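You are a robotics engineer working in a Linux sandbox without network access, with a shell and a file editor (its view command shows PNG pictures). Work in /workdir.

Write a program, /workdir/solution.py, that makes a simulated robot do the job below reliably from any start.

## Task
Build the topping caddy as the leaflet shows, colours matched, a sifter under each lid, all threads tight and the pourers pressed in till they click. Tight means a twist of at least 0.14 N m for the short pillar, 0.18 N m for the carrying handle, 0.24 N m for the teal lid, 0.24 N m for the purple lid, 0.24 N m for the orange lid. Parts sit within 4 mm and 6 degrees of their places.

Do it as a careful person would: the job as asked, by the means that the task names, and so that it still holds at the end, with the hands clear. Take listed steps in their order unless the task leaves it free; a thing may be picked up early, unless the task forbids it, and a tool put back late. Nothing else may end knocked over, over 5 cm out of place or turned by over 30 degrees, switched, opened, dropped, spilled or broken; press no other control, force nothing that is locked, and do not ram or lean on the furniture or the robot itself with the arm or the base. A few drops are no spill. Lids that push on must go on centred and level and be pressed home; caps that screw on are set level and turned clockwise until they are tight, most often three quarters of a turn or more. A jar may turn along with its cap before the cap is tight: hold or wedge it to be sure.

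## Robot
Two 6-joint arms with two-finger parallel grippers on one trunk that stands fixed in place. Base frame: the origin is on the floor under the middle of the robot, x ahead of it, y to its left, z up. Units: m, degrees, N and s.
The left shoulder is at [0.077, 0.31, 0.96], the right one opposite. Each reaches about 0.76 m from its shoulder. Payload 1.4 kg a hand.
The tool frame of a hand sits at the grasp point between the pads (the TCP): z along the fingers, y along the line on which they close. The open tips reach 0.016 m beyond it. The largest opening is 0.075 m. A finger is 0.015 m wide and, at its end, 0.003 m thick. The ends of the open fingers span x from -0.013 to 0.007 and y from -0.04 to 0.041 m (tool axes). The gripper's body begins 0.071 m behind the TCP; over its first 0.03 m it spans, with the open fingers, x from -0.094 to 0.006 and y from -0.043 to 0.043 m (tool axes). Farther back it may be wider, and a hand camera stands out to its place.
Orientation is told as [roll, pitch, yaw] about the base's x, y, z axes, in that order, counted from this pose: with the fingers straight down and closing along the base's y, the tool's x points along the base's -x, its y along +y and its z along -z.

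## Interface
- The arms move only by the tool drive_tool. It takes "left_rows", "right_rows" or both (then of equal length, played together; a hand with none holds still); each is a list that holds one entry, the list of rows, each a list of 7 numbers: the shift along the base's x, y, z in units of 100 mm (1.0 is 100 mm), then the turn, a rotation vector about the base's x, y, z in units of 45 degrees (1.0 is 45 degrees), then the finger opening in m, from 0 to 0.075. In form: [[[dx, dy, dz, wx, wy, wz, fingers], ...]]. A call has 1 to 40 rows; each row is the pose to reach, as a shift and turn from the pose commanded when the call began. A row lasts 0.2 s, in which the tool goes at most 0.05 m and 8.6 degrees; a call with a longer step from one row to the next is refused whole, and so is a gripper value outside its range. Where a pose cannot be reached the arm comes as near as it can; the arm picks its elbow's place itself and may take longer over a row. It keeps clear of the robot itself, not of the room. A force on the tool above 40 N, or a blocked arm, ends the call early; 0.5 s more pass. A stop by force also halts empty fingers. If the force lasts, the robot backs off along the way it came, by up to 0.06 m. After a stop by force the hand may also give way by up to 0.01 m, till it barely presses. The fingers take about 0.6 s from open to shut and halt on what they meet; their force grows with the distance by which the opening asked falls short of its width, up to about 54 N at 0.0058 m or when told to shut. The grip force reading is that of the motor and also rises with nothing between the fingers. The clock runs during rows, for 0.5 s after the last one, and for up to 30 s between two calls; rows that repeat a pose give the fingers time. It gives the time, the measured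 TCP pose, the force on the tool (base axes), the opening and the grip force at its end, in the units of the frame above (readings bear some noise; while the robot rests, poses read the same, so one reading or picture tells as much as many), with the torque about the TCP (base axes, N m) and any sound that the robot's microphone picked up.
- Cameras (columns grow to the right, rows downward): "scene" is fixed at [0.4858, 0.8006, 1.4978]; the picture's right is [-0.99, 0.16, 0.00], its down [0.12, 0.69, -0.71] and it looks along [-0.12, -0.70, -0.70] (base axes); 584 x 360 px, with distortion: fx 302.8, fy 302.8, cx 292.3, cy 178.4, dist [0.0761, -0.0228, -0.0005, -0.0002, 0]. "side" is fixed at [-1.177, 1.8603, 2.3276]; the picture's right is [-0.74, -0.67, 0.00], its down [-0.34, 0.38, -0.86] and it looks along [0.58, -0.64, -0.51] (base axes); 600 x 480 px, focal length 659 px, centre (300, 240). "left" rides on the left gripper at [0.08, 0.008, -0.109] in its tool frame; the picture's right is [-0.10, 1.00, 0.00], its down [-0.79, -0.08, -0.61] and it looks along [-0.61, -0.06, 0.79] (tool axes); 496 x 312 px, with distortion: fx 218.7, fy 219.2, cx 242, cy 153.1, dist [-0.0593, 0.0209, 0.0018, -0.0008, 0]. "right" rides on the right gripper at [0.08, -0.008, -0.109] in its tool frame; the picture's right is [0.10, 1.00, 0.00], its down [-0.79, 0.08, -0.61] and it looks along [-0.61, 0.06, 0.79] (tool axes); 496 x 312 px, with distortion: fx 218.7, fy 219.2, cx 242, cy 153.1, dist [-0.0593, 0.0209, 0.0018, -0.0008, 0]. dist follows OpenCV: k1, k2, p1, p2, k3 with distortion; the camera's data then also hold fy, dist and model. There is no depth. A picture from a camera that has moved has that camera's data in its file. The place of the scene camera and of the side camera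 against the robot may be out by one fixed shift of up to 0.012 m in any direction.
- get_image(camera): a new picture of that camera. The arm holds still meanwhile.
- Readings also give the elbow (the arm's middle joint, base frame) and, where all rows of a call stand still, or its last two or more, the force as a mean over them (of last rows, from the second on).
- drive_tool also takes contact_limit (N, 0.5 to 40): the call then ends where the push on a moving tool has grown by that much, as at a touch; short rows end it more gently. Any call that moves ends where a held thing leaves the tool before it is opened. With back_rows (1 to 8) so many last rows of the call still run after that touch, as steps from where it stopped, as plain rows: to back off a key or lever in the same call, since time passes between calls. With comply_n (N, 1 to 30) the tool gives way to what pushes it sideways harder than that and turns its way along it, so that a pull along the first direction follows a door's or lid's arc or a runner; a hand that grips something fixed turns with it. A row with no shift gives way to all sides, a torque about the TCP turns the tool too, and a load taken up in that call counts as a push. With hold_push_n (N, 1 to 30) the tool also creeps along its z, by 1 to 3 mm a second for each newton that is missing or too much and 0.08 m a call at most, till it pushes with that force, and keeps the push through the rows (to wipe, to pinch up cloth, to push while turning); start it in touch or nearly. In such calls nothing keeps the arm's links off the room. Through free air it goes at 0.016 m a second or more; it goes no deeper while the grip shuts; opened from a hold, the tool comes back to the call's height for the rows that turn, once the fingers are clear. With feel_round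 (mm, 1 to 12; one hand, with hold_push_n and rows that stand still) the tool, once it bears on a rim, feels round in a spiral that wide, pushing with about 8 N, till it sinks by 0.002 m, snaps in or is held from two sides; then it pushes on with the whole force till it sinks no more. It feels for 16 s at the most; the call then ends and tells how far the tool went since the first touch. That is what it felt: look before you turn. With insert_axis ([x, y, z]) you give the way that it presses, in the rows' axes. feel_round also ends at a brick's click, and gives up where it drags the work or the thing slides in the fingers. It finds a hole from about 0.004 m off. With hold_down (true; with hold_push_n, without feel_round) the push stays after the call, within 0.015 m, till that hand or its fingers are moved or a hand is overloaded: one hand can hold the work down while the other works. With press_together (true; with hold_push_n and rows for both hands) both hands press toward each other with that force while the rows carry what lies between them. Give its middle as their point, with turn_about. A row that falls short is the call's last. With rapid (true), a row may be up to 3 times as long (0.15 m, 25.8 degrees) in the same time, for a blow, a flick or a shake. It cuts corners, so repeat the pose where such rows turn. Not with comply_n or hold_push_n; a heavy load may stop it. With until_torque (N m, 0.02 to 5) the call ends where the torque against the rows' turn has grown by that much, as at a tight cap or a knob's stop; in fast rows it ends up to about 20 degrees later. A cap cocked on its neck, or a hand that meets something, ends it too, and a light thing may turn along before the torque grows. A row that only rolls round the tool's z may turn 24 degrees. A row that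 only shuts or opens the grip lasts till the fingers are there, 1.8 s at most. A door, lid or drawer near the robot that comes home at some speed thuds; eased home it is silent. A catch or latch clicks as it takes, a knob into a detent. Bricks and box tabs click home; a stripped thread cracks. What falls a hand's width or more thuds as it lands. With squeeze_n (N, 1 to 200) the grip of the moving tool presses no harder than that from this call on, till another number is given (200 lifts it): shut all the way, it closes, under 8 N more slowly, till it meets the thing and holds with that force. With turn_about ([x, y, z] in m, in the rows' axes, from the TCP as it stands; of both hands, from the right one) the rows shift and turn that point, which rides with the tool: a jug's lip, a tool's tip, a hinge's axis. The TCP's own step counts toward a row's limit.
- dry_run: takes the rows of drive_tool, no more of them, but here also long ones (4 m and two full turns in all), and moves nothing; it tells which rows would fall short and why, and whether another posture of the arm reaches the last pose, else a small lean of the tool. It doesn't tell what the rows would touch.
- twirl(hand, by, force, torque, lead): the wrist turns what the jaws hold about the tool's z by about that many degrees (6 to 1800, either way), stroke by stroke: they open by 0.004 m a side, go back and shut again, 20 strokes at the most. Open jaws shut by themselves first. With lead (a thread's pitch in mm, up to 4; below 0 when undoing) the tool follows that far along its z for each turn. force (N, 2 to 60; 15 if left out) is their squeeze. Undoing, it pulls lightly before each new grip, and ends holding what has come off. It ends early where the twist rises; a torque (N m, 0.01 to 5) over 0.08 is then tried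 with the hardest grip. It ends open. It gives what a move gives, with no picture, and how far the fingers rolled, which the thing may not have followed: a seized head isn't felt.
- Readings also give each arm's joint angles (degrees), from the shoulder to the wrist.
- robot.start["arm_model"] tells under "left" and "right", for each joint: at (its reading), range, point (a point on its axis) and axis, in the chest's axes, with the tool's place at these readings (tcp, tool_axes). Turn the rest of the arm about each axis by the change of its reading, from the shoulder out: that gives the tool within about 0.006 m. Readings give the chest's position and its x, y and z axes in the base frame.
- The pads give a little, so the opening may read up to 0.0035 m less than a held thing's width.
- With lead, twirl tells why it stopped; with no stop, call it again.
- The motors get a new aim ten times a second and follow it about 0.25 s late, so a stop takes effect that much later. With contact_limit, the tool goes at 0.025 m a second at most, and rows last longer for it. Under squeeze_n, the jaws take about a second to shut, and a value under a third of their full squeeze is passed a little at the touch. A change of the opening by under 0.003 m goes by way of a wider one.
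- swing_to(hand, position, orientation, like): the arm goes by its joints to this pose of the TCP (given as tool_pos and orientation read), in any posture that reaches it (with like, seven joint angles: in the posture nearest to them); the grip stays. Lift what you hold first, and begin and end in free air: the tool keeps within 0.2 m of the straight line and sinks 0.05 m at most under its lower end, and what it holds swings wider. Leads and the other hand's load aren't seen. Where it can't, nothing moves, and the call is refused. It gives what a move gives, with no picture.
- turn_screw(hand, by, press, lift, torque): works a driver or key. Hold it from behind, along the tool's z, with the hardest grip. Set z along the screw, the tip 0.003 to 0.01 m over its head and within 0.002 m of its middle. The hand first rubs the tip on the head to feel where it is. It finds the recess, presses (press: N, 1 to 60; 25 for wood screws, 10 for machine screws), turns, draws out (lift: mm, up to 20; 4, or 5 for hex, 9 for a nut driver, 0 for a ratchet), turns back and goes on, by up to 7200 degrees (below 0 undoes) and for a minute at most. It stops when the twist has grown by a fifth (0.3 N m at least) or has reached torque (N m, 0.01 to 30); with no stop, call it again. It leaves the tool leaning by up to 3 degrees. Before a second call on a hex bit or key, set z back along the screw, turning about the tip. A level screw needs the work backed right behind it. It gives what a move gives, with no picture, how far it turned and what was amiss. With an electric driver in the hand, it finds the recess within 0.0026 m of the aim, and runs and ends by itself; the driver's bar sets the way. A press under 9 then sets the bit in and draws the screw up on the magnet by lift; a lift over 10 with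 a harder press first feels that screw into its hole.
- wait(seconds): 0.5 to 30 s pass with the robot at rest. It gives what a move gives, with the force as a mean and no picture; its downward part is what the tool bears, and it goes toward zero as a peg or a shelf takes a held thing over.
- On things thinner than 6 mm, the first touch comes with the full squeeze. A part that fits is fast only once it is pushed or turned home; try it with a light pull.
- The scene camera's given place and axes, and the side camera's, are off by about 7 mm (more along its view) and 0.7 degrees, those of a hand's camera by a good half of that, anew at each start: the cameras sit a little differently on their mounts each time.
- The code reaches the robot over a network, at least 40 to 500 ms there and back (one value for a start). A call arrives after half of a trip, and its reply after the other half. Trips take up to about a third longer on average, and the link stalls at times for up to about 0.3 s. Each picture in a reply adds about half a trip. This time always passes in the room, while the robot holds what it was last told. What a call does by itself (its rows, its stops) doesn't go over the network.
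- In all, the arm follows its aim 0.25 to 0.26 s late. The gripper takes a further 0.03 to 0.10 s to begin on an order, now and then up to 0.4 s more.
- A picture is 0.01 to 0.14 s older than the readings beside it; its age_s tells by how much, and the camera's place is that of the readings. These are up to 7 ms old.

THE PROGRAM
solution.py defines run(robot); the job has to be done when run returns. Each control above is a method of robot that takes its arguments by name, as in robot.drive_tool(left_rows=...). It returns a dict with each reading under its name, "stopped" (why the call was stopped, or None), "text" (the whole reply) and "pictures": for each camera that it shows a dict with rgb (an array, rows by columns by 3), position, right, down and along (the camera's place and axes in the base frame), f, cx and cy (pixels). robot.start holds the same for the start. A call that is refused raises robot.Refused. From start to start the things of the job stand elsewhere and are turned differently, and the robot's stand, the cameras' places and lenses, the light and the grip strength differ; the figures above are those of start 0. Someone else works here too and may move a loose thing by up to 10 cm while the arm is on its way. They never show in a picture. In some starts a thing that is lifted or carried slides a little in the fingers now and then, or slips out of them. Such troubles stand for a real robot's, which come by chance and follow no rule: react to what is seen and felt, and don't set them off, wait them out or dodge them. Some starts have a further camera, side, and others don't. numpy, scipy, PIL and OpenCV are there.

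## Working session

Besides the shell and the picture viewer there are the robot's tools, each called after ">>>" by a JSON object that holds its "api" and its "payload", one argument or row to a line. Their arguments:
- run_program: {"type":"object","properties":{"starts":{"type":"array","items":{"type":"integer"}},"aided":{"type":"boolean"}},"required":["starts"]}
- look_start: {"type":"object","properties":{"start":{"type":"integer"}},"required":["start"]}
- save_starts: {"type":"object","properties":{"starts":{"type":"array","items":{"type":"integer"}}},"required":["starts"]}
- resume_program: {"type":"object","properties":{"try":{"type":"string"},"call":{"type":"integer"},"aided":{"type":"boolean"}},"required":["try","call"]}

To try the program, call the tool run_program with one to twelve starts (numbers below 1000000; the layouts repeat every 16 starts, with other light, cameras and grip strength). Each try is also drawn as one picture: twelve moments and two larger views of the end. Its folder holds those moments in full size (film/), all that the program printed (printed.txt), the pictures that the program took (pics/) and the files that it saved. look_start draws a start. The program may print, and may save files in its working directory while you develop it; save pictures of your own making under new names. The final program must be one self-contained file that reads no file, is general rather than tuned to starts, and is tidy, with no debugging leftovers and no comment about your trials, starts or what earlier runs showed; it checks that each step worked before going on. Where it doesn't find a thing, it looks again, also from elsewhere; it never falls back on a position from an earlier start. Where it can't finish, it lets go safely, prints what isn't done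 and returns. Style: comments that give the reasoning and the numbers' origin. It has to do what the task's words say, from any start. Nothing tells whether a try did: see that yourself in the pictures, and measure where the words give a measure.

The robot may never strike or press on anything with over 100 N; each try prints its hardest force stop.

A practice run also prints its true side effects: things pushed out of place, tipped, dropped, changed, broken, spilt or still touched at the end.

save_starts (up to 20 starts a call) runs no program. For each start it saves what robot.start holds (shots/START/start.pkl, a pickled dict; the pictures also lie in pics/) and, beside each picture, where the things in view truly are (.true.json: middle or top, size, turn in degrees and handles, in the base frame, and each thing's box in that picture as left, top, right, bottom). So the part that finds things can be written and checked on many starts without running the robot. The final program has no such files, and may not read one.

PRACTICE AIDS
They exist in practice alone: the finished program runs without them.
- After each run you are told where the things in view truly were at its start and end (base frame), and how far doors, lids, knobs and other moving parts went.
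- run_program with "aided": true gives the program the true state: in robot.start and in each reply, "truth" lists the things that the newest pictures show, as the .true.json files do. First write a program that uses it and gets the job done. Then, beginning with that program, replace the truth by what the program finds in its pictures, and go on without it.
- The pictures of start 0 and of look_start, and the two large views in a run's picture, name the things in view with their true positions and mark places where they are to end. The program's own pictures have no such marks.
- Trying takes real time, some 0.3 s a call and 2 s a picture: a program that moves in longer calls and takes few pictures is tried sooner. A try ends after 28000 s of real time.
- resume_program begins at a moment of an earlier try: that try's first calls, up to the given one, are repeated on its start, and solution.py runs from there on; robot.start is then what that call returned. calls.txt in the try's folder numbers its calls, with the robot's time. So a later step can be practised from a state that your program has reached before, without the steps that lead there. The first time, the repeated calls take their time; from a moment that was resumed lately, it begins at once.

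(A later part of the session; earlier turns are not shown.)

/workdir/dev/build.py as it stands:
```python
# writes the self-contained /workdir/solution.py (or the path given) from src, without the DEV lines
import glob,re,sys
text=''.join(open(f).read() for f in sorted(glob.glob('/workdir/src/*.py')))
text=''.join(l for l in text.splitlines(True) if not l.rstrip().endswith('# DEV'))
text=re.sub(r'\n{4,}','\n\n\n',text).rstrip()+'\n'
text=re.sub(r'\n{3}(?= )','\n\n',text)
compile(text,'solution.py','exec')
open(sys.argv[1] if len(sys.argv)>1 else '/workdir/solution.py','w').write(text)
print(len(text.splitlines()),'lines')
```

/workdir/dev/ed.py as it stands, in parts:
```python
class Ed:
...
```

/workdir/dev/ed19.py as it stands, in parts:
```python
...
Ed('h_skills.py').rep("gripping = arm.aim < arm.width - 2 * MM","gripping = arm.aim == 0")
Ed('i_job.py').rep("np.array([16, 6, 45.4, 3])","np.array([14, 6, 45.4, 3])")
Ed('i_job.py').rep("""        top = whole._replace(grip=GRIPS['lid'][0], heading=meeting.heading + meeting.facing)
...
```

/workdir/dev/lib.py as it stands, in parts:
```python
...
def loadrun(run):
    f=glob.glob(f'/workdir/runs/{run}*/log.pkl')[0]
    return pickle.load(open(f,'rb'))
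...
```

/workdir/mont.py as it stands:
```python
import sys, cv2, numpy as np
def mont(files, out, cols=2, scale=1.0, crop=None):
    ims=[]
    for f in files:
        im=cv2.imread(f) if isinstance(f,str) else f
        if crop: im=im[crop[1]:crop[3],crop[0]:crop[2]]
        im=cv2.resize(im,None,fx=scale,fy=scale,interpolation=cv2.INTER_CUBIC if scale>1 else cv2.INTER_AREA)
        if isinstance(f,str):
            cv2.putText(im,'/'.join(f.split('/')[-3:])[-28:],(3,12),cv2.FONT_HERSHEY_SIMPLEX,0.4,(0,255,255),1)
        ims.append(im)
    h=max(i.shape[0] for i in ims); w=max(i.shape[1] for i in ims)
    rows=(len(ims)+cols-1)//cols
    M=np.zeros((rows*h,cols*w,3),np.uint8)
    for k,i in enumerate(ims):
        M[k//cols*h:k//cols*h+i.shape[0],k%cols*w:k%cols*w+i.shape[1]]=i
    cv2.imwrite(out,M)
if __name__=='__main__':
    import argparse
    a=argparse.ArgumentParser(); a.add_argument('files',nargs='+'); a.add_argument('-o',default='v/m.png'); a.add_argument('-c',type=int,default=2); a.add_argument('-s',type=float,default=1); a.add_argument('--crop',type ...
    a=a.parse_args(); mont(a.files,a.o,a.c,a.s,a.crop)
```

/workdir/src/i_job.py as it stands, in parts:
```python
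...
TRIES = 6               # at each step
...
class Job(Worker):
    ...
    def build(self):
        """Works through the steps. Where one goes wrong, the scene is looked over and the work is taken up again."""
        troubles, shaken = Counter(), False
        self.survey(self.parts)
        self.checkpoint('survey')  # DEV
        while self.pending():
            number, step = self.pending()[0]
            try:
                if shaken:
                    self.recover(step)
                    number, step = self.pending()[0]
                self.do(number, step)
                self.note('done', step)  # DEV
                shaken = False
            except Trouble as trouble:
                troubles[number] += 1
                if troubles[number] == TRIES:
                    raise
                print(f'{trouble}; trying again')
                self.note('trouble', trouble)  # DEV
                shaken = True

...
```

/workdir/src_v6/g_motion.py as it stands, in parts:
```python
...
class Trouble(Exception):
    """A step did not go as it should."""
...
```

```bash
cd /workdir; for s in 65 66 68 70 71; do echo "== $s"; grep -nE "DROP|TROUBLE|FATAL|giving up|thud|crack|STOPPED" runs/038_start$s/log.txt | cut -c1-220; done
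```

```text
== 65
197:[421]     ['heard: thud']
198:[421] DROP teal shaker shaker from [0.442 0.282 0.862] -> [379 399 763] 67.0 90
200:[421] TROUBLE the teal shaker slipped out of the fingers
244:[488] TROUBLE the sifter 2 is not where it was
278:[635] TROUBLE not found: sifter 2
311:[781] FATAL not found: sifter 2 [('sifter 2', '[354 455 749] -67.0 0')]
381:[947] TROUBLE the sifter 3 does not go in
456:[1135] TROUBLE the sifter 3 does not go in
532:[1323] FATAL the sifter 3 does not go in [('sifter 3', '[405  74 862] -53.0 0')]
560:[1401]     ['heard: thud, thud']
561:[1401] DROP purple shaker closed shaker from [0.334 0.035 1.022] -> [ 20 107 165] 72.0 88
563:[1401] TROUBLE the purple shaker slipped out of the fingers
601:[1551] TROUBLE not found: purple shaker
637:[1697] FATAL not found: purple shaker [('purple shaker', '[ 20 107 165] 72.0 88')]
662:[1755]     ['heard: thud, thud, thud']
663:[1755] DROP orange shaker closed shaker from [0.329 0.042 1.021] -> [287 -55  25] -12.0 88
665:[1755] TROUBLE the orange shaker slipped out of the fingers
705:[1905] TROUBLE not found: orange shaker
744:[2051] FATAL not found: orange shaker [('orange shaker', '[287 -55  25] -12.0 88')]
816:[2205] TROUBLE the teal lid does not go in
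893:[2371] TROUBLE the teal lid does not go in
967:[2537] FATAL the teal lid does not go in [('teal lid', '?')]
== 66
42:[123] DROP base base from [0.471 0.058 0.825] -> [483  72 757] -105.0 0
44:[123] TROUBLE the base slipped out of the fingers
57:[161] TROUBLE the plate has slid in the fingers
59:[162]    STOPPED stopped in row 3 (left hand): the held thing left the tool; the commanded pose is now the measured one
60:[162] FATAL the plate slipped out of the fingers [('plate', '[595 382 751] -89.0 0')]
== 68
57:[156] DROP handle handle from [ 0.518 -0.274  0.942] -> [ 546 -284  827] -96.0 0
59:[156] TROUBLE the handle slipped out of the fingers
120:[276] TROUBLE the red cruet slipped out of the fingers
122:[277]    STOPPED stopped in row 1 (right hand): the held thing left the tool; the commanded pose is now the measured one
139:[319] DROP green cruet cruet from [ 0.542 -0.046  0.945] -> [ 539 -103  784] -92.0 71
141:[319] TROUBLE the green cruet slipped out of the fingers
181:[461] TROUBLE not found: green cruet, red pourer
228:[613] FATAL not found: green cruet, red pourer [('green cruet', '[ 539 -103  784] -92.0 71'), ('red pourer', '[ 536 -141  776] -98.0 0')]
234:[622] TROUBLE the yellow cruet has slid in the fingers
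429:[1046]     ['heard: thud']
430:[1046] DROP teal shaker closed shaker from [0.369 0.054 0.965] -> [425 202 765] -25.0 88
432:[1046] TROUBLE the teal shaker slipped out of the fingers
== 70
12:[34] DROP pillar pillar from [ 0.433 -0.067  0.805] -> [424 -90 768] -57.0 0
14:[34] TROUBLE the pillar slipped out of the fingers
189:[417] TROUBLE the purple shaker is not where it was
216:[467] DROP orange shaker shaker from [ 0.352 -0.074  0.877] -> [355 -77 803] -76.0 16
218:[467] TROUBLE the orange shaker slipped out of the fingers
241:[565] TROUBLE not found: orange shaker
265:[649] FATAL not found: orange shaker [('orange shaker', '[355 -77 803] -76.0 16')]
270:[656] DROP teal shaker shaker from [0.422 0.143 0.901] -> [388 237 764] 39.0 90
272:[656] TROUBLE the teal shaker slipped out of the fingers
282:[669] TROUBLE the teal shaker is not where it was
338:[783] TROUBLE the sifter 1 is not where it was
431:[974] TROUBLE the sifter 3 does not go in
473:[1115] TROUBLE not found: orange lid
514:[1245] FATAL not found: orange lid [('orange lid', '?')]
586:[1409] TROUBLE the sifter 3 does not go in
660:[1590] TROUBLE the sifter 3 does not go in
730:[1751] FATAL the sifter 3 does not go in [('sifter 3', '[394  79 862] 28.0 0')]
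756:[1821] TROUBLE the purple shaker is jammed
846:[2022] TROUBLE the teal lid does not go in
927:[2197] TROUBLE the teal lid does not go in
1007:[2394] TROUBLE the teal shaker does not hang from its lid
1024:[2427] FATAL the fingers closed to 0 mm on the teal lid [('teal lid', '?')]
1094:[2576] TROUBLE the left arm fell short of its aim
1097:[2576] TROUBLE there is nowhere to put the teal shaker down
1099:[2576] FATAL there is nowhere to put the teal shaker down [('teal shaker', '[396  78 803] -172.0 178')]
1100:[2576] FATAL no safe way for the left arm [('purple shaker', '[376   4 796] 8.0 0')]
1101:[2576] FATAL no safe way for the left arm [('yellow cruet', '[459 -97 819] -75.0 0')]
1102:[2576] FATAL no safe way for the left arm [('red cruet', '[477 -20 819] 23.0 0')]
1103:[2576] FATAL no safe way for the left arm [('green cruet', '[494  55 819] -9.0 0')]
== 71
119:[306] DROP yellow cruet cruet from [ 0.569 -0.105  0.903] -> [641 -33 764] 119.0 90
121:[306] TROUBLE the yellow cruet slipped out of the fingers
127:[315] TROUBLE neither arm can get at the yellow cruet
133:[320] FATAL neither arm can get at the yellow cruet [('yellow cruet', '[641 -33 764] 119.0 90')]
165:[367]     ['heard: thud, thud, thud']
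166:[367] DROP purple shaker shaker from [0.408 0.188 0.937] -> [463 219 764] -111.0 90
168:[367] TROUBLE the purple shaker slipped out of the fingers
228:[509] TROUBLE not found: sifter 1
279:[637] FATAL not found: sifter 1 [('sifter 1', '[345 304 749] -67.0 0')]
409:[919] DROP orange shaker closed shaker from [ 0.357 -0.053  0.913] -> [365 -56 803] -51.0 22
411:[919] TROUBLE the orange shaker slipped out of the fingers
```

```bash
cd /workdir; sed -n 195,300p runs/038_start65/log.txt | cut -c1-200; cat dev/tl.py; cat dev/ovs.py
```

```text
[413] plan teal shaker left h 68 lean 60 head -34 tilt 0
[416]    see l teal shaker 71/82 s 1.9 [-0.8  1.1 -0.1  0.1  0.1  0.1]
[421]     ['heard: thud']
[421] DROP teal shaker shaker from [0.442 0.282 0.862] -> [379 399 763] 67.0 90
the teal shaker slipped out of the fingers; trying again
[421] TROUBLE the teal shaker slipped out of the fingers
## checkpoint trouble421 call 421 t=927.8
[427]    see r base 24/32 s 0.8 [-1.2  0.4 -1.1 -0.1  0.  -0.5]
[429]    see l base 48/52 s 1.0 [ 1.  -0.7 -0.  -0.  -0.   0.2]
[429]    see l teal shaker 0/33 s 0.0 [0. 0. 0. 0. 0. 0.]
[431]    see l base 46/48 s 0.6 [ 0.8 -0.4 -0.3  0.  -0.1 -0. ]
[431]    see l teal shaker 0/35 s 0.0 [0. 0. 0. 0. 0. 0.]
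[433]    see l base 39/40 s 1.6 [ 0.9  0.8 -0.8  0.1  0.   0.2]
[433]    see l teal shaker 0/39 s 0.0 [0. 0. 0. 0. 0. 0.]
[435]    see l base 52/53 s 0.6 [ 0.4 -0.6 -0.  -0.  -0.   0.1]
[435]    see l teal shaker 3/37 s 1.1 [ 3.3  3.8 -0.8 -1.8  1.5 -0. ]
[437]    see l base 36/46 s 1.0 [ 0.1  0.  -0.9 -0.   0.1  0.2]
[439]    see l teal shaker 58/84 s 1.9 [-0.6  2.   0.2 -0.1 -0.2 -1.7]
[441] score teal shaker 0.50
[441] plan teal shaker left h 68 lean 68 head -23 tilt 90
[443]    see l teal shaker 79/110 s 2.6 [-0.   1.3  0.3 -0.2 -0.9 -1.4]
[450]    see l teal shaker 59/107 s 0.9 [-0.1  0.2 -0.8  0.2 -0.2 -0.1]
[451]    see l teal shaker 61/106 s 0.7 [-0.1  0.2 -0.7  0.1 -0.3 -0.1]
    doubt 5.87 at 100
[453]    see r base 78/84 s 0.8 [ 1.2 -0.2 -0.6 -0.1  0.   0. ]
[453]    see r teal shaker 42/44 s 0.3 [-1.3 -0.8  0.9 -0.6 -0.2 -0. ]
    doubt 0.52 at 155
[463]    lowered shaker 1.2 [0.2 3.3 1.2] err [ 1 -1 0]t179 F [-0.2, 0.3, 1.4]
## checkpoint teal_shaker_in call 463 t=1016.3
[467]    see l base 31/32 s 0.8 [ 0.6  0.  -0.2  0.   0.1 -0.1]
[467]    see l teal shaker 43/55 s 1.3 [ 0.5  0.1  0.6  0.3  0.4 -0. ]
[467] DONE teal shaker [0.3 0.6 0.1] t0.2 [404  73 796] -3.0 180 [429 -16 757] -107.0 0 [429 -16 757] -107.0 0 wall 888 cpu 63
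## checkpoint done12 call 467 t=1020.7
[467] score sifter 1 0.55
[467] plan sifter 1 left h 18 lean 38 head -28 tilt 0
[469]    see l base 39/47 s 1.1 [ 1.4 -1.7 -0.1  0.1 -0.  -0. ]
[469]    see l sifter 1 24/24 s 0.4 [-0.5  0.1  0.2  0.2  0.5 -0.2]
[475]    see l base 23/26 s 0.9 [ 0.8 -0.4  0.  -0.1 -0.1  0.1]
[475]    see l sifter 1 24/24 s 1.0 [ 0.9 -0.8  0.7  0.  -0.7 -1.2]
    doubt 0.96 at 140
[481]    lowered sifter 2.6 [ 1.4 -2.1  2.6] err [ 0 -1 0]t1 F [-0.4, 1.0, 3.1]
## checkpoint sifter_1_in call 481 t=1045.0
[485]    see l base 25/27 s 1.0 [ 0.5  0.1 -1.   0.1 -0.   0.2]
[485]    see l sifter 1 24/24 s 0.8 [-1.5  1.3  1.9 -0.2  0.5 -0.3]
[485] DONE sifter 1 [ 0.2 -0.2  0.1] t0.0 [380  -2 841] -99.0 0 [380  -2 796] -89.0 0 [429 -16 757] -107.0 0 wall 913 cpu 66
## checkpoint done13 call 485 t=1049.0
[485] score sifter 2 0.96
[485] plan sifter 2 left h 18 lean 15 head 1 tilt 0
the sifter 2 is not where it was; trying again
[488] TROUBLE the sifter 2 is not where it was
## checkpoint trouble488 call 488 t=1054.8
[493]    see r base 8/11 s 0.9 [ 0.9  0.9 -0.8  0.  -0.   0.1]
[493]    see r sifter 2 4/24 s 4.6 [-25.6 -19.8  65.9  -0.7   2.5  -2.8]
[495]    see r sifter 2 7/24 s 2.7 [-1.7 -4.  20.7  0.6 -0.2 -4.1]
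[497]    see r base 23/23 s 0.7 [ 0.2  0.3 -0.5 -0.  -0.   0.1]
[497]    see r sifter 2 3/24 s 2.5 [-25.2   2.4  36.6   0.3  -0.1   1.4]
[499]    see r base 10/12 s 0.8 [ 0.4  0.9 -0.5  0.1 -0.   0.1]
[499]    see r sifter 2 7/24 s 3.2 [ -3.    6.   15.3 -24.5  -4.7  -3.7]
[505]    see l base 33/34 s 1.4 [ 1.  -0.5 -0.8 -0.  -0.  -0.1]
[507]    see l base 40/41 s 0.6 [ 0.4 -0.3 -0.4 -0.  -0.1  0.1]
[509]    see l base 30/31 s 0.9 [0.8 0.3 0.2 0.  0.  0.1]
[516]    see r base 57/59 s 0.7 [ 0.7  1.1 -0.2 -0.  -0.1  0. ]
[518]    see r base 24/27 s 0.5 [-0.3  0.3  0.  -0.   0.   0. ]
[520]    see r base 45/46 s 0.6 [ 0.1  0.7 -0.1 -0.  -0.   0.1]
[532]    see l base 60/65 s 1.2 [ 0.2 -0.6 -0.6  0.   0.1 -0.1]
[534]    see l base 45/46 s 0.2 [-0.1  0.2  0.3 -0.  -0.   0. ]
[543]    see r base 49/53 s 1.0 [ 0.6  1.5 -0.9  0.   0.   0. ]
[545]    see r base 38/42 s 1.0 [-0.5  1.2 -0.8  0.   0.1  0. ]
[547]    see r base 29/34 s 1.0 [ 1.1  0.5  0.4  0.  -0.  -0. ]
[549]    see r base 42/44 s 0.8 [-0.5  0.5  0.3 -0.  -0.   0.1]
[559]    see l base 51/53 s 0.8 [-0.1 -0.1 -0.9  0.   0.  -0. ]
[561]    see l base 31/34 s 1.1 [ 0.9  0.1 -1.   0.1 -0.   0.1]
[570]    see r base 48/48 s 1.1 [ 0.6  1.2 -0.4  0.  -0.   0.2]
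[586]    see l base 49/53 s 0.9 [ 0.4 -0.6 -0.8 -0.  -0.  -0. ]
[597]    see r base 53/57 s 0.8 [ 0.6  1.1 -0.5 -0.  -0.   0. ]
[599]    see r base 34/38 s 0.9 [ 1.   1.1 -0.2 -0.  -0.1  0. ]
[603]    see r base 46/51 s 0.7 [ 0.7 -0.   0.3 -0.  -0.1  0.1]
[605]    see r base 56/62 s 1.4 [ 1.   0.4 -0.1 -0.  -0.1  0.1]
[607]    see r base 40/46 s 0.7 [-0.3 -0.   0.1 -0.1  0.1 -0.1]
[613]    see l base 52/53 s 0.7 [ 0.3 -0.7 -0.6  0.  -0.  -0. ]
[615]    see l base 22/23 s 1.0 [ 0.3 -2.1 -0.7 -0.  -0.1 -0. ]
[624]    see r base 69/71 s 1.5 [-1.2  0.2 -0.3 -0.1  0.3  0. ]
not found: sifter 2; trying again
[635] TROUBLE not found: sifter 2
## checkpoint trouble635 call 635 t=1345.4
[639]    see r base 8/12 s 0.8 [ 0.9  0.7 -0.4  0.  -0.   0. ]
[639]    see r sifter 2 2/24 s 3.6 [-24.4 -16.1  56.1  -0.4   0.3   0. ]
[641]    see r sifter 2 7/24 s 2.5 [-0.4 -4.6 20.6  1.3 -1.2 -0.8]
[643]    see r base 21/21 s 0.3 [-0.   0.2 -0.1 -0.  -0.   0. ]
[643]    see r sifter 2 4/24 s 2.9 [-19.5   5.   34.8  -1.1   1.    2.6]
[645]    see r base 9/12 s 0.9 [ 0.8  0.8 -0.7  0.  -0.   0.1]
[645]    see r sifter 2 7/24 s 2.8 [-11.9   5.5  18.7   0.6  -9.7  -0.3]
[651]    see l base 35/35 s 0.7 [ 0.4 -0.7 -0.4 -0.  -0.  -0.1]
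[653]    see l base 40/41 s 0.8 [ 0.5 -0.1 -0.8  0.1  0.   0.1]
[655]    see l base 32/32 s 0.8 [ 0.1 -1.  -0.8  0.   0.1  0.1]
[662]    see r base 52/52 s 0.9 [ 0.7  1.4 -0.4 -0.  -0.1  0.1]
[664]    see r base 23/26 s 0.4 [-0.5 -0.1  0.  -0.   0.   0. ]
[666]    see r base 45/45 s 0.8 [ 0.1  0.4 -1.2 -0.  -0.   0. ]
[678]    see l base 57/65 s 0.9 [ 0.2 -1.  -0.6  0.   0.1  0. ]
[680]    see l base 45/46 s 0.6 [-0.4  0.8  0.1  0.   0.   0. ]
[689]    see r base 54/55 s 0.7 [ 0.3  1.  -0.5 -0.  -0.   0. ]
[691]    see r base 33/37 s 0.4 [ 0.3  0.6 -0.3 -0.  -0.   0. ]
[693]    see r base 33/37 s 0.6 [ 0.3  0.2 -0.3  0.   0.1 -0.1]
[695]    see r base 41/45 s 0.8 [ 0.1 -0.1  0.2 -0.  -0.1  0.1]
[705]    see l base 47/48 s 0.6 [-0.2 -0.7 -0.7  0.   0.  -0. ]
[707]    see l base 29/32 s 0.7 [ 0.2  0.3 -0.6  0.1  0.   0. ]
import lib,sys,time
from lib import *
run,ck,first,lastc,name=sys.argv[1],sys.argv[2],int(sys.argv[3]),int(sys.argv[4]),sys.argv[5]
st,log=loadrun(run); b=load_ck(run,ck); r=Fake(); b.robot=r; b.seen=set()
for p in b.parts+[b.rack]:
    p.__dict__.setdefault('fallen',False); p.tried=[]; p.__dict__.setdefault('fast',False)
for a in b.arms: a.pinch=0; a.slid=False; a.held=None
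part=[p for p in b.parts if p.name==name][0]
def note(what,*a):
    if what=='guess' and a[1] is part and a[2].share>.5: print('      guess',apply(a[3],part.shape.centre),'tilt %.0f'%(tilt_of(a[3])/DEG),'%d/%d'%(a[2].matched,a[2].shown))
b.note=note; b.lose(part); ims=[]
for i,(n,k,rep) in enumerate(log[first:lastc],first+1):
    if 'left_tool_pos' in rep:
        for a in b.arms: a.read(rep)
    if n=='get_image':
        r.next=rep; t0=time.process_time(); arm=b.left if k['camera']=='left' else b.right
        if len(sys.argv)>6: b.lose(part)
        seen=b.look(arm); c=compare(part,rep.get('truth') or [])
        print(i,k['camera'],'%.1fs'%(time.process_time()-t0),seen.get(part),part.known,part.sightings,c and (c[0].round(),c[1]['tilt'],c[1]['yaw']),'tilt %.0f'%(tilt_of(part.world())/DEG),'%.0f'%(np.arctan2(*part.world()[1::-1,2])/DEG))
        if len(ims)<6 and seen.get(part):
            v=View(rep['pictures'][k['camera']],arm.camera,arm.whites); ims.append(drawall(b,v,rep['pictures'][k['camera']],1))
if ims: cv2.imwrite('/workdir/v/a.png',np.vstack([np.hstack((ims+[0*ims[0]]*6)[j:j+3]) for j in (0,3)]))
import cv2,sys,glob,numpy as np
# ovs.py RUN:i[:x0,y0,x1,y1] ...
ims=[]
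for a in sys.argv[1:]:
    r,i,*c=a.split(':'); run=glob.glob(f'/workdir/runs/{r}*')[0]; im=cv2.imread(f'{run}/ov/{int(i):03d}.jpg'); x0,y0,x1,y1=map(int,c[0].split(',')) if c else (236,150,756,624)
    im=cv2.resize(im[y0:y1,x0:x1],(460,420)); cv2.putText(im,r[-2:]+':'+i,(4,14),0,.5,(0,0,255)); ims.append(im)
while len(ims)%3: ims.append(ims[0]*0)
cv2.imwrite('/workdir/v/a.png',np.vstack([np.hstack(ims[i:i+3]) for i in range(0,len(ims),3)]))
```

```bash
cd /workdir; sed -n 160,260p runs/038_start71/log.txt | cut -c1-200; cat dev/dv.py
```

```text
[359] DONE green pourer [ 0.1 -0.1  0.2] t0.0 [495  75 903] -55.0 0 [495  75 819] -34.0 0 [429  11 757] -103.0 0 wall 860 cpu 105
## checkpoint done10 call 359 t=880.2
[359] score purple shaker 0.82
[359] plan purple shaker left h 68 lean 60 head -58 tilt 0
[362]    see l purple shaker 64/74 s 1.8 [ 1.1 -1.  -0.5  0.1 -0.6 -0.6]
[367]     ['heard: thud, thud, thud']
[367] DROP purple shaker shaker from [0.408 0.188 0.937] -> [463 219 764] -111.0 90
the purple shaker slipped out of the fingers; trying again
[367] TROUBLE the purple shaker slipped out of the fingers
## checkpoint trouble367 call 367 t=907.2
[373]    see r base 129/159 s 0.8 [ 1.7 -0.7  0.2  0.1  0.   0.4]
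[375]    see r base 87/95 s 1.8 [ 0.6 -0.1  0.3  0.  -0.2 -0.3]
[375]    see r purple shaker 0/48 s 0.0 [0. 0. 0. 0. 0. 0.]
[377]    see r base 44/56 s 0.3 [ 0.3  0.1  0.2  0.  -0.  -0. ]
[377]    see r purple shaker 0/41 s 0.0 [0. 0. 0. 0. 0. 0.]
[379]    see r base 129/136 s 0.8 [ 0.3  0.7 -0.1  0.1 -0.1 -0.1]
[379]    see r purple shaker 0/46 s 0.0 [0. 0. 0. 0. 0. 0.]
[381]    see r base 89/97 s 1.4 [ 0.8 -0.1  0.  -0.  -0.2 -0.1]
[381]    see r purple shaker 1/49 s 3.8 [  2.2  12.9  12.4 -17.6   3.8  -0.7]
[383]    see l base 88/104 s 1.1 [ 0.7 -0.3 -0.8 -0.1  0.   0.1]
[385]    see l base 66/76 s 1.1 [ 0.5  0.9  0.5  0.1 -0.  -0. ]
[385]    see l purple shaker 21/21 s 0.9 [ 2.9 -0.4 -4.  -0.   0.1 -0.5]
[389]    see l base 76/91 s 0.9 [ 0.5  0.2  0.9  0.1 -0.1  0. ]
[389]    see l purple shaker 42/45 s 2.4 [ 5.5  0.1 -9.3  0.1  0.4  0.8]
[391]    see l base 45/54 s 1.0 [-0.1  0.3  1.3 -0.1 -0.1 -0.1]
[391]    see l purple shaker 49/66 s 0.7 [ 2.1 -0.7 -2.9  0.   0.   0.2]
[393]    see l purple shaker 57/73 s 2.0 [ 0.  -1.   0.6  0.3  1.3 -0.1]
[398]    see r base 68/83 s 1.0 [-0.2  0.2 -0.7  0.1  0.  -0.1]
[400]    see r base 50/65 s 0.8 [-0.2  0.5  0.6  0.  -0.   0. ]
[402]    see r base 75/85 s 1.1 [-0.2 -0.2  1.6  0.2 -0.   0. ]
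[411]    see l base 98/116 s 1.3 [ 0.9 -0.1 -0.   0.2 -0.2 -0. ]
[411]    see l purple shaker 15/20 s 0.7 [ 3.2  0.7 -3.4 -0.   0.1 -0.1]
[414]    see l base 92/112 s 1.5 [ 0.   0.4  2.   0.  -0.1 -0.1]
[414]    see l purple shaker 36/41 s 1.1 [ 1.6  1.  -2.2  0.  -0.2  0.3]
[416]    see l purple shaker 61/76 s 0.8 [ 1.   0.  -1.4 -0.1 -0.2 -0.4]
[423]    see r base 70/82 s 0.9 [ 0.6  1.   0.2  0.1 -0.1  0.1]
[425]    see r base 67/83 s 0.9 [ 0.5  0.5 -0.4  0.1  0.1 -0. ]
[429]    see r base 109/120 s 0.5 [-0.2 -0.2  0.5 -0.   0.  -0. ]
[431]    see r base 35/35 s 0.8 [ 0.3  0.4  0.3 -0.   0.  -0. ]
[436]    see l base 22/27 s 0.8 [ 0.9 -0.3 -0.9  0.  -0.   0.1]
[436]    see l purple shaker 41/53 s 0.9 [ 2.  -0.8 -2.4 -0.  -0.2  0.1]
[439]    see l base 34/46 s 0.4 [ 0.1  0.5  0.   0.  -0.   0. ]
[439]    see l purple shaker 56/73 s 0.4 [ 0.6 -0.3 -0.9 -0.  -0.   0.1]
[441]    see l base 45/62 s 1.0 [ 0.5 -0.6 -0.9 -0.   0.1  0.2]
[441]    see l purple shaker 23/23 s 0.7 [ 0.8 -0.8 -0.9 -0.   0.  -0.1]
[443]    see l purple shaker 38/43 s 0.8 [ 1.5 -2.  -1.8  0.1  0.3 -0. ]
[445]    see l purple shaker 39/44 s 2.3 [ 1.2 -0.1  0.1 -0.2 -0.2 -0.2]
[448]    see r base 101/115 s 0.9 [ 0.2 -0.2 -0.8 -0.   0.1 -0.1]
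[448]    see r purple shaker 51/58 s 1.1 [ 0.6  0.7 -0.   0.1  0.   0.5]
[450]    see r base 67/86 s 1.0 [ 0.3  1.1 -0.3  0.1 -0.   0.1]
[461]    see l base 86/98 s 1.5 [ 1.  -0.7  1.3 -0.1 -0.3 -0. ]
[461]    see l purple shaker 34/46 s 0.8 [ 1.5  0.9 -1.6  0.1  0.1  0.2]
[464]    see l base 51/70 s 1.7 [ 1.4 -0.6  0.5 -0.2 -0.1  0.2]
[464]    see l purple shaker 55/58 s 0.3 [-0.1  0.  -0.1 -0.  -0.  -0.1]
[466]    see l purple shaker 64/88 s 0.3 [ 0.2 -0.  -0.3  0.   0.   0.1]
[473]    see r base 99/113 s 1.1 [ 0.4  1.5 -0.6  0.1 -0.1  0.1]
[475]    see r base 47/55 s 1.3 [ 1.3  3.  -0.7  0.1  0.   0. ]
[479]    see r base 87/110 s 1.0 [ 1.   1.1 -0.4  0.  -0.1 -0.1]
[481]    see r base 70/81 s 1.1 [ 0.4  0.4 -0.4 -0.   0.1 -0.1]
[483]    see r base 44/52 s 0.9 [-0.3  2.  -0.5 -0.   0.1  0. ]
[486]    see l purple shaker 33/36 s 1.0 [-0.  -0.6 -0.   0.   0.2 -0. ]
[489]    see l base 51/65 s 1.1 [ 1.1 -1.2 -1.2  0.1 -0.   0. ]
[489]    see l purple shaker 41/50 s 1.3 [ 0.1 -0.6 -0.1  0.   0.4 -0.2]
[491]    see l purple shaker 19/19 s 0.6 [-1.6  1.8  1.7 -0.1 -0.1 -0.1]
[493]    see l purple shaker 22/22 s 0.6 [-1.9  2.2  1.5  0.1  0.2  0.2]
[495]    see l purple shaker 33/38 s 1.0 [-0.  -1.  -0.5 -0.2 -0.3 -0.5]
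[498]    see r base 102/126 s 1.6 [ 0.8  0.3 -0.1  0.   0.2 -0.1]
not found: sifter 1; trying again
[509] TROUBLE not found: sifter 1
## checkpoint trouble509 call 509 t=1163.0
[511]    see r base 127/160 s 0.4 [-0.1 -0.1 -0.4  0.  -0.   0.4]
[511]    see r purple shaker 16/16 s 0.6 [-0.3 -1.4  1.3 -0.1 -0.3  0.2]
[513]    see l base 68/75 s 1.2 [-0.2  0.3  0.3  0.2 -0.  -0.2]
[513]    see l purple shaker 22/22 s 0.4 [ 1.1 -0.4 -2.3  0.   0.  -0.9]
[517]    see l base 75/92 s 1.1 [-0.2  0.5  0.6  0.1  0.  -0.1]
[517]    see l purple shaker 44/50 s 1.4 [ 2.3  0.2 -3.4 -0.1 -0.5  1. ]
[519]    see l base 43/54 s 0.8 [-0.1  0.4  1.1 -0.  -0.1 -0.1]
[519]    see l purple shaker 49/69 s 0.6 [ 1.3 -0.3 -1.8 -0.  -0.1  0. ]
[521]    see l purple shaker 58/72 s 0.6 [ 0.6 -0.6 -0.6  0.1  0.2  0.1]
[526]    see r base 72/84 s 0.8 [-0.2 -0.3 -0.3 -0.  -0.  -0.1]
[528]    see r base 52/64 s 0.6 [-0.2  0.4  0.1 -0.   0.  -0. ]
[530]    see r base 71/88 s 0.6 [-0.3  0.6 -0.3  0.   0.1  0.1]
[539]    see l base 90/113 s 0.9 [ 0.6 -0.  -0.2  0.1 -0.1 -0. ]
[539]    see l purple shaker 18/21 s 0.8 [ 4.7  1.1 -4.6  0.   0.  -0. ]
[542]    see l base 80/111 s 0.4 [-0.1 -0.4 -0.1 -0.   0.  -0. ]
[542]    see l purple shaker 35/42 s 0.7 [ 1.5  0.7 -1.6 -0.  -0.2  0.2]
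[544]    see l purple shaker 61/79 s 0.6 [ 0.5  0.  -0.8 -0.1 -0.3 -0.1]
[551]    see r base 67/80 s 0.8 [ 0.2  1.2 -0.2  0.1 -0.   0.1]
[553]    see r base 65/78 s 1.0 [ 1.2  0.4 -0.6  0.   0.  -0. ]
[557]    see r base 107/122 s 0.5 [ 0.3  0.   0.3 -0.  -0.1 -0.1]
[559]    see r base 33/34 s 0.8 [ 0.4  0.2  0.5 -0.  -0.   0. ]
[564]    see l base 21/24 s 0.5 [ 0.1  0.1 -0.7  0.   0.   0. ]
[564]    see l purple shaker 45/55 s 0.6 [ 1.3 -0.5 -1.7 -0.  -0.1  0.2]
[567]    see l base 38/47 s 0.7 [ 0.2  0.5 -0.4  0.1 -0.   0. ]
[567]    see l purple shaker 55/73 s 0.5 [ 0.6 -0.2 -0.9 -0.  -0.1  0.1]
[569]    see l base 47/65 s 0.9 [ 0.4 -0.4 -1.1 -0.   0.1  0.1]
[569]    see l purple shaker 23/23 s 0.4 [ 0.4 -0.1 -0.2  0.   0.   0. ]
[571]    see l purple shaker 35/41 s 0.7 [ 1.3 -1.6 -1.5  0.   0.2 -0.2]
[573]    see l purple shaker 40/45 s 0.8 [0.5 0.  0.1 0.  0.1 0. ]
[576]    see r base 99/118 s 0.7 [ 0.   0.7 -0.2  0.  -0.  -0. ]
[576]    see r purple shaker 57/62 s 0.9 [0.2 0.  0.4 0.1 0.3 0.2]
# helpers for experiments
import os,glob,time
U=np.repeat([MM,DEG],3)
def ckpt(b,name):
    r=b.robot; n=b.__dict__.pop('note',None); b.robot=None
    t=[x[2]['time_s'] for x in r.log if 'time_s' in x[2]]
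    pickle.dump(b,open(f'ck_{name}.pkl','wb')); b.robot=r
    if n: b.note=n
    print(f'## checkpoint {name} call {len(r.log)} t={t[-1] if t else 0}')
def last(b): return [x[2] for x in b.robot.log[-30:] if 'time_s' in x[2]][-1]
def show(*Ss):
    for i,l in enumerate(LEANS): print('%3.0f'%(l/DEG),*[''.join('.' if v<=0 else str(min(9,int(v*10))) for v in S[i]) for S in Ss])
def tr(b,p):
    if isinstance(p,str): t=[t for t in b.robot.latest if t['name']==p]; t=t[0] if t else None
    elif not isinstance(p,Part): return ''
    else: c=compare(p,getattr(b.robot,'latest',[])); t=c and c[1]
    return '%s %s %s'%((np.array(t['centre'])*1e3).round().astype(int),t['yaw'],t['tilt']) if t else '?'
def watch(b):
    """saves an overlay for each look"""
    os.makedirs('ov',exist_ok=True); old=b.note
    def note(what,*a):
        old(what,*a)
        if what=='look':
            pic=b.robot.log[-1][2]['pictures'][a[0].camera.parent.side]
            cv2.imwrite('ov/%03d.jpg'%len(b.robot.log),drawall(b,a[0],pic))
    b.note=note
def nm(p): return p.name.replace(' ','_')
def err(b,p,ref=None):
    """belief minus truth of p relative to ref, mm"""
    L=getattr(b.robot,'latest',[]); c=compare(p,L); d=ref and compare(ref,L)
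    if not c: return '?'
    return str((c[0]-(d[0] if d else 0)).round().astype(int)).replace('  ',' ')+'t%s'%c[1]['tilt']
def load_ck(run,name):
    b=pickle.load(open(glob.glob(f'/workdir/runs/{run}*/ck_{name}.pkl')[0],'rb')); b.__class__=Job
    b.base.shape,b.plate.shape,b.pillar.shape,b.handle.shape,b.rack.shape=BASE,PLATE,PILLAR,HANDLE,RACK
    for s in b.sifters: s.shape=SIFTER
    for d,f in ((b.cruets,cruet_shape),(b.pourers,pourer_shape),(b.shakers,shaker_shape),(b.lids,lid_shape)):
        for c in d: d[c].shape=(closed_shaker_shape if d[c].shape.kind=='closed shaker' else f)(c)
    return b
def restore(r,run,name):
    b=load_ck(run,name); b.robot=r
    for a in b.arms: a.read(r.start)
    logged(b); return b
def logged(b):
    cur=b.__dict__.get('cur',{}); t0=time.time()
    def P(*a): print('[%d]'%len(b.robot.log),*a)
    def note(what,*a):
        if what=='score': P('score',a[0].name,'%.2f'%a[1])
        if what=='plan':
            cur['p']=a[0]; h=a[1]; P('plan',a[0].name,h.arm.side,'h %.0f lean %.0f head %.0f'%(h.grip.height/MM,h.lean/DEG,h.heading/DEG),'tilt %.0f'%(tilt_of(a[0].world())/DEG))
        if what=='measure' and a[2].shown and (a[1] is cur.get('p') or a[1].carrier() or a[1] is b.base or a[2].shown>14 and a[2].surprise()>=5):
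            f=a[2]; P('   see',a[0].camera.parent.side[0],a[1].name,'%d/%d'%(f.matched,f.shown),'s %.1f'%f.surprise(),(f.nudge/U).round(1))
        if what=='unsettle': f=a[1]; P('   UNSETTLE',a[0].name,'%d/%d'%(f.matched,f.shown),'s %.1f'%f.surprise(),(f.nudge/U).round(1))
        if what=='slid': P('   SLID',a[0].name,'%.2f %.2f'%(a[1].share,a[2].share),(a[2].nudge/U).round(1))
        if what=='round': P('   ROUND',a[1].name,'%.1f'%a[2],a[3].round(2))
        if what=='twist': print('     twist',a[2],'%.1f'%(heading_of(a[0].world())/DEG),tr(b,a[1]),tr(b,a[1].parent),tr(b,b.base) if a[1] is b.handle else '')
        if what=='stroke': P('   stroke %.0f'%(heading_of(a[0].world())/DEG),last(b)[a[0].side+'_ft_torque'][2],last(b)[a[0].side+'_wrist_force'],'STOP' if last(b)['stopped'] else '',tr(b,a[1]),tr(b,a[1].parent))
        if what=='doubt': print('    doubt %.2f at %.0f'%(a[0]/MM,a[1]/DEG))
        if what=='lowered': P('   lowered' if a[3]<a[2].rest+a[2].slack or not a[2].parent else '   BLOCKED',a[1].shape.kind,'%.1f'%((a[3]-max(a[2].rest,0))/MM),(a[2].offset(a[1])/MM).round(1),'err',err(b,a[1],a[2].parent),'F',last(b)[a[0].side+'_wrist_force'])
        if what=='press': P('   press',a[3],b.snaps,(a[2].offset(a[1])/MM).round(1))
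        if what=='meeting': P('   meeting %.2f'%a[0],a[1].foot,'%.0f %.0f'%(a[1].heading/DEG,a[1].facing/DEG))
        if what=='drive' and a[1]['stopped'] and 'torque' not in a[1]['stopped']: P('   STOPPED',a[1]['stopped'])
        if what=='drive':
            h=[l for l in a[1]['text'].split('\n') if l.startswith('heard')]
            if h: P('   ',h)
        if what=='trouble': P('TROUBLE',a[0]); b.checkpoint('trouble%d'%len(b.robot.log))
        if what=='done':
            p=a[0].part; P('DONE' if a[0].seat else 'CHECKED',p.name,p.seat and (p.seat.offset(p)/MM).round(1),'t%.1f'%(tilt_of(p.local)/DEG),tr(b,p),tr(b,p.parent),tr(b,b.base),'wall %.0f cpu %.0f'%(time.time()-t0,time.process_time()))
            if a[0].seat: b.checkpoint('done%d'%len(b.finished))
    b.note=note; watch(b)
    def checkpoint(name,*extra):
        b.extra=extra; del b.checkpoint; ckpt(b,name if name[:4] in('done','trou','surv') else '%s_%s'%(nm(cur['p']),name)); b.checkpoint=checkpoint
    b.checkpoint=checkpoint; b.cur=cur
def whole(r,b=None):
    if b is None: b=Job(r); logged(b)
    g=dict(globals()); g['Job']=lambda r:b
    type(run)(run.__code__,g)(r)
    if b.pending(): raise RuntimeError('stopped at step %d'%b.pending()[0][0])
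```

```bash
cd /workdir/dev; python3 - <<'E'
import lib,glob,cv2,numpy as np
from lib import *
for run,i0 in (('038_start65',488),('038_start71',385)):
    st,log=loadrun(run)
    tt=st.get('truth')
    for j in range(i0-1,i0+40):
        n,k,rep=log[j]
        if n=='get_image':
            print(run,j+1,k,[(t['name'],(np.array(t['centre'])*1e3).round().tolist(),t['tilt']) for t in rep.get('truth',[]) if 'sift' in t['name']])
E
python3 ovs.py 038_start65:488:0,0,992,624 038_start65:505:0,0,992,624 038_start65:507:0,0,992,624 038_start65:509:0,0,992,624  038_start71:385:0,0,992,624 038_start71:389:0,0,992,624; ls /workdir/runs/038_start65/ov | tr '\n' ' ' | cut -c1-900
```

```text
038_start65 488 {'camera': 'left'} [('sifter insert', [380.0, -2.0, 841.0], 0), ('sifter insert', [224.0, 525.0, 9.0], 180), ('sifter insert', [354.0, 455.0, 749.0], 0)]
038_start65 491 {'camera': 'right'} [('sifter insert', [380.0, -2.0, 841.0], 0), ('sifter insert', [224.0, 525.0, 9.0], 180), ('sifter insert', [354.0, 455.0, 749.0], 0)]
038_start65 493 {'camera': 'right'} [('sifter insert', [380.0, -2.0, 841.0], 0), ('sifter insert', [224.0, 525.0, 9.0], 180), ('sifter insert', [354.0, 455.0, 749.0], 0)]
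038_start65 495 {'camera': 'right'} [('sifter insert', [380.0, -2.0, 841.0], 0), ('sifter insert', [224.0, 525.0, 9.0], 180), ('sifter insert', [354.0, 455.0, 749.0], 0)]
038_start65 497 {'camera': 'right'} [('sifter insert', [380.0, -2.0, 841.0], 0), ('sifter insert', [224.0, 525.0, 9.0], 180), ('sifter insert', [354.0, 455.0, 749.0], 0)]
038_start65 499 {'camera': 'right'} [('sifter insert', [380.0, -2.0, 841.0], 0), ('sifter insert', [224.0, 525.0, 9.0], 180), ('sifter insert', [354.0, 455.0, 749.0], 0)]
038_start65 501 {'camera': 'left'} [('sifter insert', [380.0, -2.0, 841.0], 0), ('sifter insert', [224.0, 525.0, 9.0], 180), ('sifter insert', [354.0, 455.0, 749.0], 0)]
038_start65 505 {'camera': 'left'} [('sifter insert', [380.0, -2.0, 841.0], 0), ('sifter insert', [224.0, 525.0, 9.0], 180), ('sifter insert', [354.0, 455.0, 749.0], 0)]
038_start65 507 {'camera': 'left'} [('sifter insert', [380.0, -2.0, 841.0], 0), ('sifter insert', [224.0, 525.0, 9.0], 180), ('sifter insert', [354.0, 455.0, 749.0], 0)]
038_start65 509 {'camera': 'left'} [('sifter insert', [380.0, -2.0, 841.0], 0), ('sifter insert', [224.0, 525.0, 9.0], 180), ('sifter insert', [354.0, 455.0, 749.0], 0)]
038_start65 511 {'camera': 'left'} [('sifter insert', [380.0, -2.0, 841.0], 0), ('sifter insert', [224.0, 525.0, 9.0], 180), ('sifter insert', [354.0, 455.0, 749.0], 0)]
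038_start65 513 {'camera': 'left'} [('sifter insert', [380.0, -2.0, 841.0], 0), ('sifter insert', [224.0, 525.0, 9.0], 180), ('sifter insert', [354.0, 455.0, 749.0], 0)]
038_start65 516 {'camera': 'right'} [('sifter insert', [380.0, -2.0, 841.0], 0), ('sifter insert', [224.0, 525.0, 9.0], 180), ('sifter insert', [354.0, 455.0, 749.0], 0)]
038_start65 518 {'camera': 'right'} [('sifter insert', [380.0, -2.0, 841.0], 0), ('sifter insert', [224.0, 525.0, 9.0], 180), ('sifter insert', [354.0, 455.0, 749.0], 0)]
038_start65 520 {'camera': 'right'} [('sifter insert', [380.0, -2.0, 841.0], 0), ('sifter insert', [224.0, 525.0, 9.0], 180), ('sifter insert', [354.0, 455.0, 749.0], 0)]
038_start65 522 {'camera': 'right'} [('sifter insert', [380.0, -2.0, 841.0], 0), ('sifter insert', [224.0, 525.0, 9.0], 180), ('sifter insert', [354.0, 455.0, 749.0], 0)]
038_start65 524 {'camera': 'right'} [('sifter insert', [380.0, -2.0, 841.0], 0), ('sifter insert', [224.0, 525.0, 9.0], 180), ('sifter insert', [354.0, 455.0, 749.0], 0)]
038_start65 526 {'camera': 'right'} [('sifter insert', [380.0, -2.0, 841.0], 0), ('sifter insert', [224.0, 525.0, 9.0], 180), ('sifter insert', [354.0, 455.0, 749.0], 0)]
038_start71 385 {'camera': 'left'} [('sifter insert', [-4817.0, 1717.0, 21.0], 90), ('sifter insert', [345.0, 304.0, 749.0], 0), ('sifter insert', [370.0, 443.0, 749.0], 0)]
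038_start71 389 {'camera': 'left'} [('sifter insert', [-4817.0, 1717.0, 21.0], 90), ('sifter insert', [345.0, 304.0, 749.0], 0), ('sifter insert', [370.0, 443.0, 749.0], 0)]
038_start71 391 {'camera': 'left'} [('sifter insert', [-4817.0, 1717.0, 21.0], 90), ('sifter insert', [345.0, 304.0, 749.0], 0), ('sifter insert', [370.0, 443.0, 749.0], 0)]
038_start71 393 {'camera': 'left'} [('sifter insert', [-4817.0, 1717.0, 21.0], 90), ('sifter insert', [345.0, 304.0, 749.0], 0), ('sifter insert', [370.0, 443.0, 749.0], 0)]
038_start71 395 {'camera': 'left'} [('sifter insert', [-4817.0, 1717.0, 21.0], 90), ('sifter insert', [345.0, 304.0, 749.0], 0), ('sifter insert', [370.0, 443.0, 749.0], 0)]
038_start71 398 {'camera': 'right'} [('sifter insert', [-4817.0, 1717.0, 21.0], 90), ('sifter insert', [345.0, 304.0, 749.0], 0), ('sifter insert', [370.0, 443.0, 749.0], 0)]
038_start71 400 {'camera': 'right'} [('sifter insert', [-4817.0, 1717.0, 21.0], 90), ('sifter insert', [345.0, 304.0, 749.0], 0), ('sifter insert', [370.0, 443.0, 749.0], 0)]
038_start71 402 {'camera': 'right'} [('sifter insert', [-4817.0, 1717.0, 21.0], 90), ('sifter insert', [345.0, 304.0, 749.0], 0), ('sifter insert', [370.0, 443.0, 749.0], 0)]
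038_start71 404 {'camera': 'right'} [('sifter insert', [-4817.0, 1717.0, 21.0], 90), ('sifter insert', [345.0, 304.0, 749.0], 0), ('sifter insert', [370.0, 443.0, 749.0], 0)]
038_start71 406 {'camera': 'right'} [('sifter insert', [-4817.0, 1717.0, 21.0], 90), ('sifter insert', [345.0, 304.0, 749.0], 0), ('sifter insert', [370.0, 443.0, 749.0], 0)]
038_start71 408 {'camera': 'right'} [('sifter insert', [-4817.0, 1717.0, 21.0], 90), ('sifter insert', [345.0, 304.0, 749.0], 0), ('sifter insert', [370.0, 443.0, 749.0], 0)]
038_start71 411 {'camera': 'left'} [('sifter insert', [-4817.0, 1717.0, 21.0], 90), ('sifter insert', [345.0, 304.0, 749.0], 0), ('sifter insert', [370.0, 443.0, 749.0], 0)]
038_start71 414 {'camera': 'left'} [('sifter insert', [-4817.0, 1717.0, 21.0], 90), ('sifter insert', [345.0, 304.0, 749.0], 0), ('sifter insert', [370.0, 443.0, 749.0], 0)]
038_start71 416 {'camera': 'left'} [('sifter insert', [-4817.0, 1717.0, 21.0], 90), ('sifter insert', [345.0, 304.0, 749.0], 0), ('sifter insert', [370.0, 443.0, 749.0], 0)]
038_start71 418 {'camera': 'left'} [('sifter insert', [-4817.0, 1717.0, 21.0], 90), ('sifter insert', [345.0, 304.0, 749.0], 0), ('sifter insert', [370.0, 443.0, 749.0], 0)]
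038_start71 420 {'camera': 'left'} [('sifter insert', [-4817.0, 1717.0, 21.0], 90), ('sifter insert', [345.0, 304.0, 749.0], 0), ('sifter insert', [370.0, 443.0, 749.0], 0)]
038_start71 423 {'camera': 'right'} [('sifter insert', [-4817.0, 1717.0, 21.0], 90), ('sifter insert', [345.0, 304.0, 749.0], 0), ('sifter insert', [370.0, 443.0, 749.0], 0)]
038_start71 425 {'camera': 'right'} [('sifter insert', [-4817.0, 1717.0, 21.0], 90), ('sifter insert', [345.0, 304.0, 749.0], 0), ('sifter insert', [370.0, 443.0, 749.0], 0)]
004.jpg 006.jpg 008.jpg 010.jpg 012.jpg 015.jpg 017.jpg 019.jpg 021.jpg 023.jpg 025.jpg 028.jpg 034.jpg 036.jpg 1022.jpg 1024.jpg 1081.jpg 1083.jpg 111.jpg 1137.jpg 114.jpg 1149.jpg 1151.jpg 1155.jpg 1161.jpg 1163.jpg 120.jpg 1215.jpg 1217.jpg 1219.jpg 1221.jpg 1273.jpg 1275.jpg 130.jpg 1325.jpg 133.jpg 1337.jpg 1344.jpg 1388.jpg 139.jpg 1391.jpg 1407.jpg 1409.jpg 1411.jpg 1413.jpg 1415.jpg 1417.jpg 1421.jpg 1423.jpg 1425.jpg 1427.jpg 1429.jpg 1432.jpg 1434.jpg 1436.jpg 1438.jpg 1440.jpg 1442.jpg 1445.jpg 1448.jpg 1450.jpg 1452.jpg 1454.jpg 1456.jpg 1459.jpg 1461.jpg 1463.jpg 1465.jpg 1467.jpg 1469.jpg 1472.jpg 1475.jpg 1477.jpg 1479.jpg 1481.jpg 1483.jpg 1486.jpg 1488.jpg 1490.jpg 1492.jpg 1494.jpg 1496.jpg 1499.jpg 1502.jpg 1504.jpg 1506.jpg 1508.jpg 151.jpg 1510.jpg 1513.jpg 1515.jpg 1517.jpg 1519.jpg 1521.jpg 1523.jpg 1526.jpg 1529.jpg 1531.jpg 1533.jpg 1535.jpg 1537.jpg 154.jpg 1540
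```

View /workdir/v/a.png

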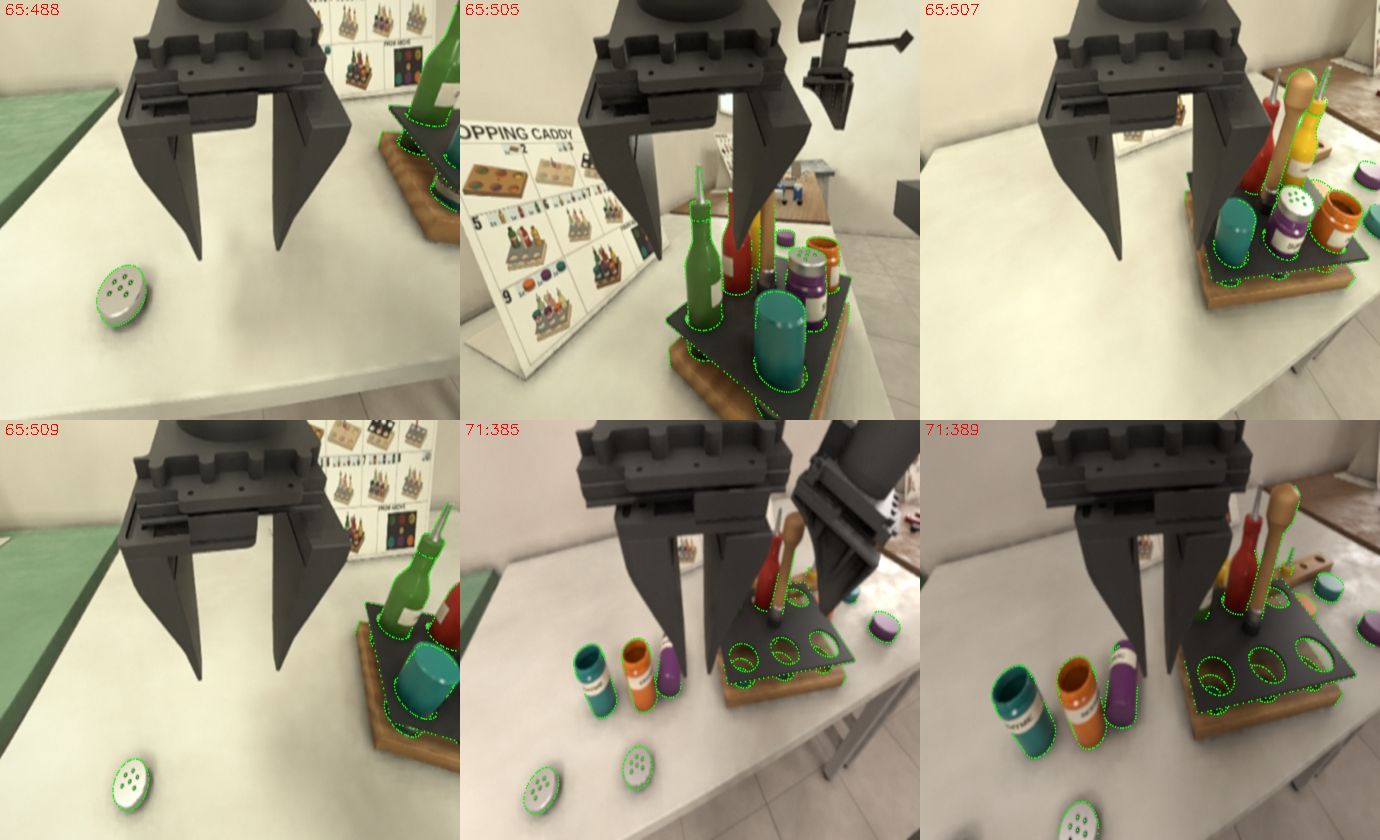

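```bash
cd /workdir/dev; cat ed.py; cat > /tmp/ed20.py <<'E'
from ed import Ed
e=Ed('i_job.py')
e.rep("""            except Trouble as trouble:
                troubles[number] += 1
                if troubles[number] == TRIES:
                    raise
""","""            except (Trouble, np.linalg.LinAlgError) as trouble:
                troubles[number] += 1
                if troubles[number] == TRIES:
                    raise Trouble(trouble) from None
""")
E
PYTHONPATH=. python3 /tmp/ed20.py; grep -n -A4 "LinAlgError" ../src/i_job.py; python3 build.py; cp -r ../src ../src_v7
```

```text
class Ed:
    def __init__(s,f): s.f='/workdir/src/'+f; s.s=open(s.f).read()
    def rep(s,a,b):
        assert a in s.s,('missing',a)
        s.s=s.s.replace(a,b); s.save(); return s
    def cut(s,a,b,new):
        i=s.s.index(a); j=s.s.index(b,i+1) if b else len(s.s); s.s=s.s[:i]+new+s.s[j:]; s.save(); return s
    def save(s): open(s.f,'w').write(s.s)
337:            except (Trouble, np.linalg.LinAlgError) as trouble:
338-                troubles[number] += 1
339-                if troubles[number] == TRIES:
340-                    raise Trouble(trouble) from None
341-                print(f'{trouble}; trying again')
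2422 lines
```

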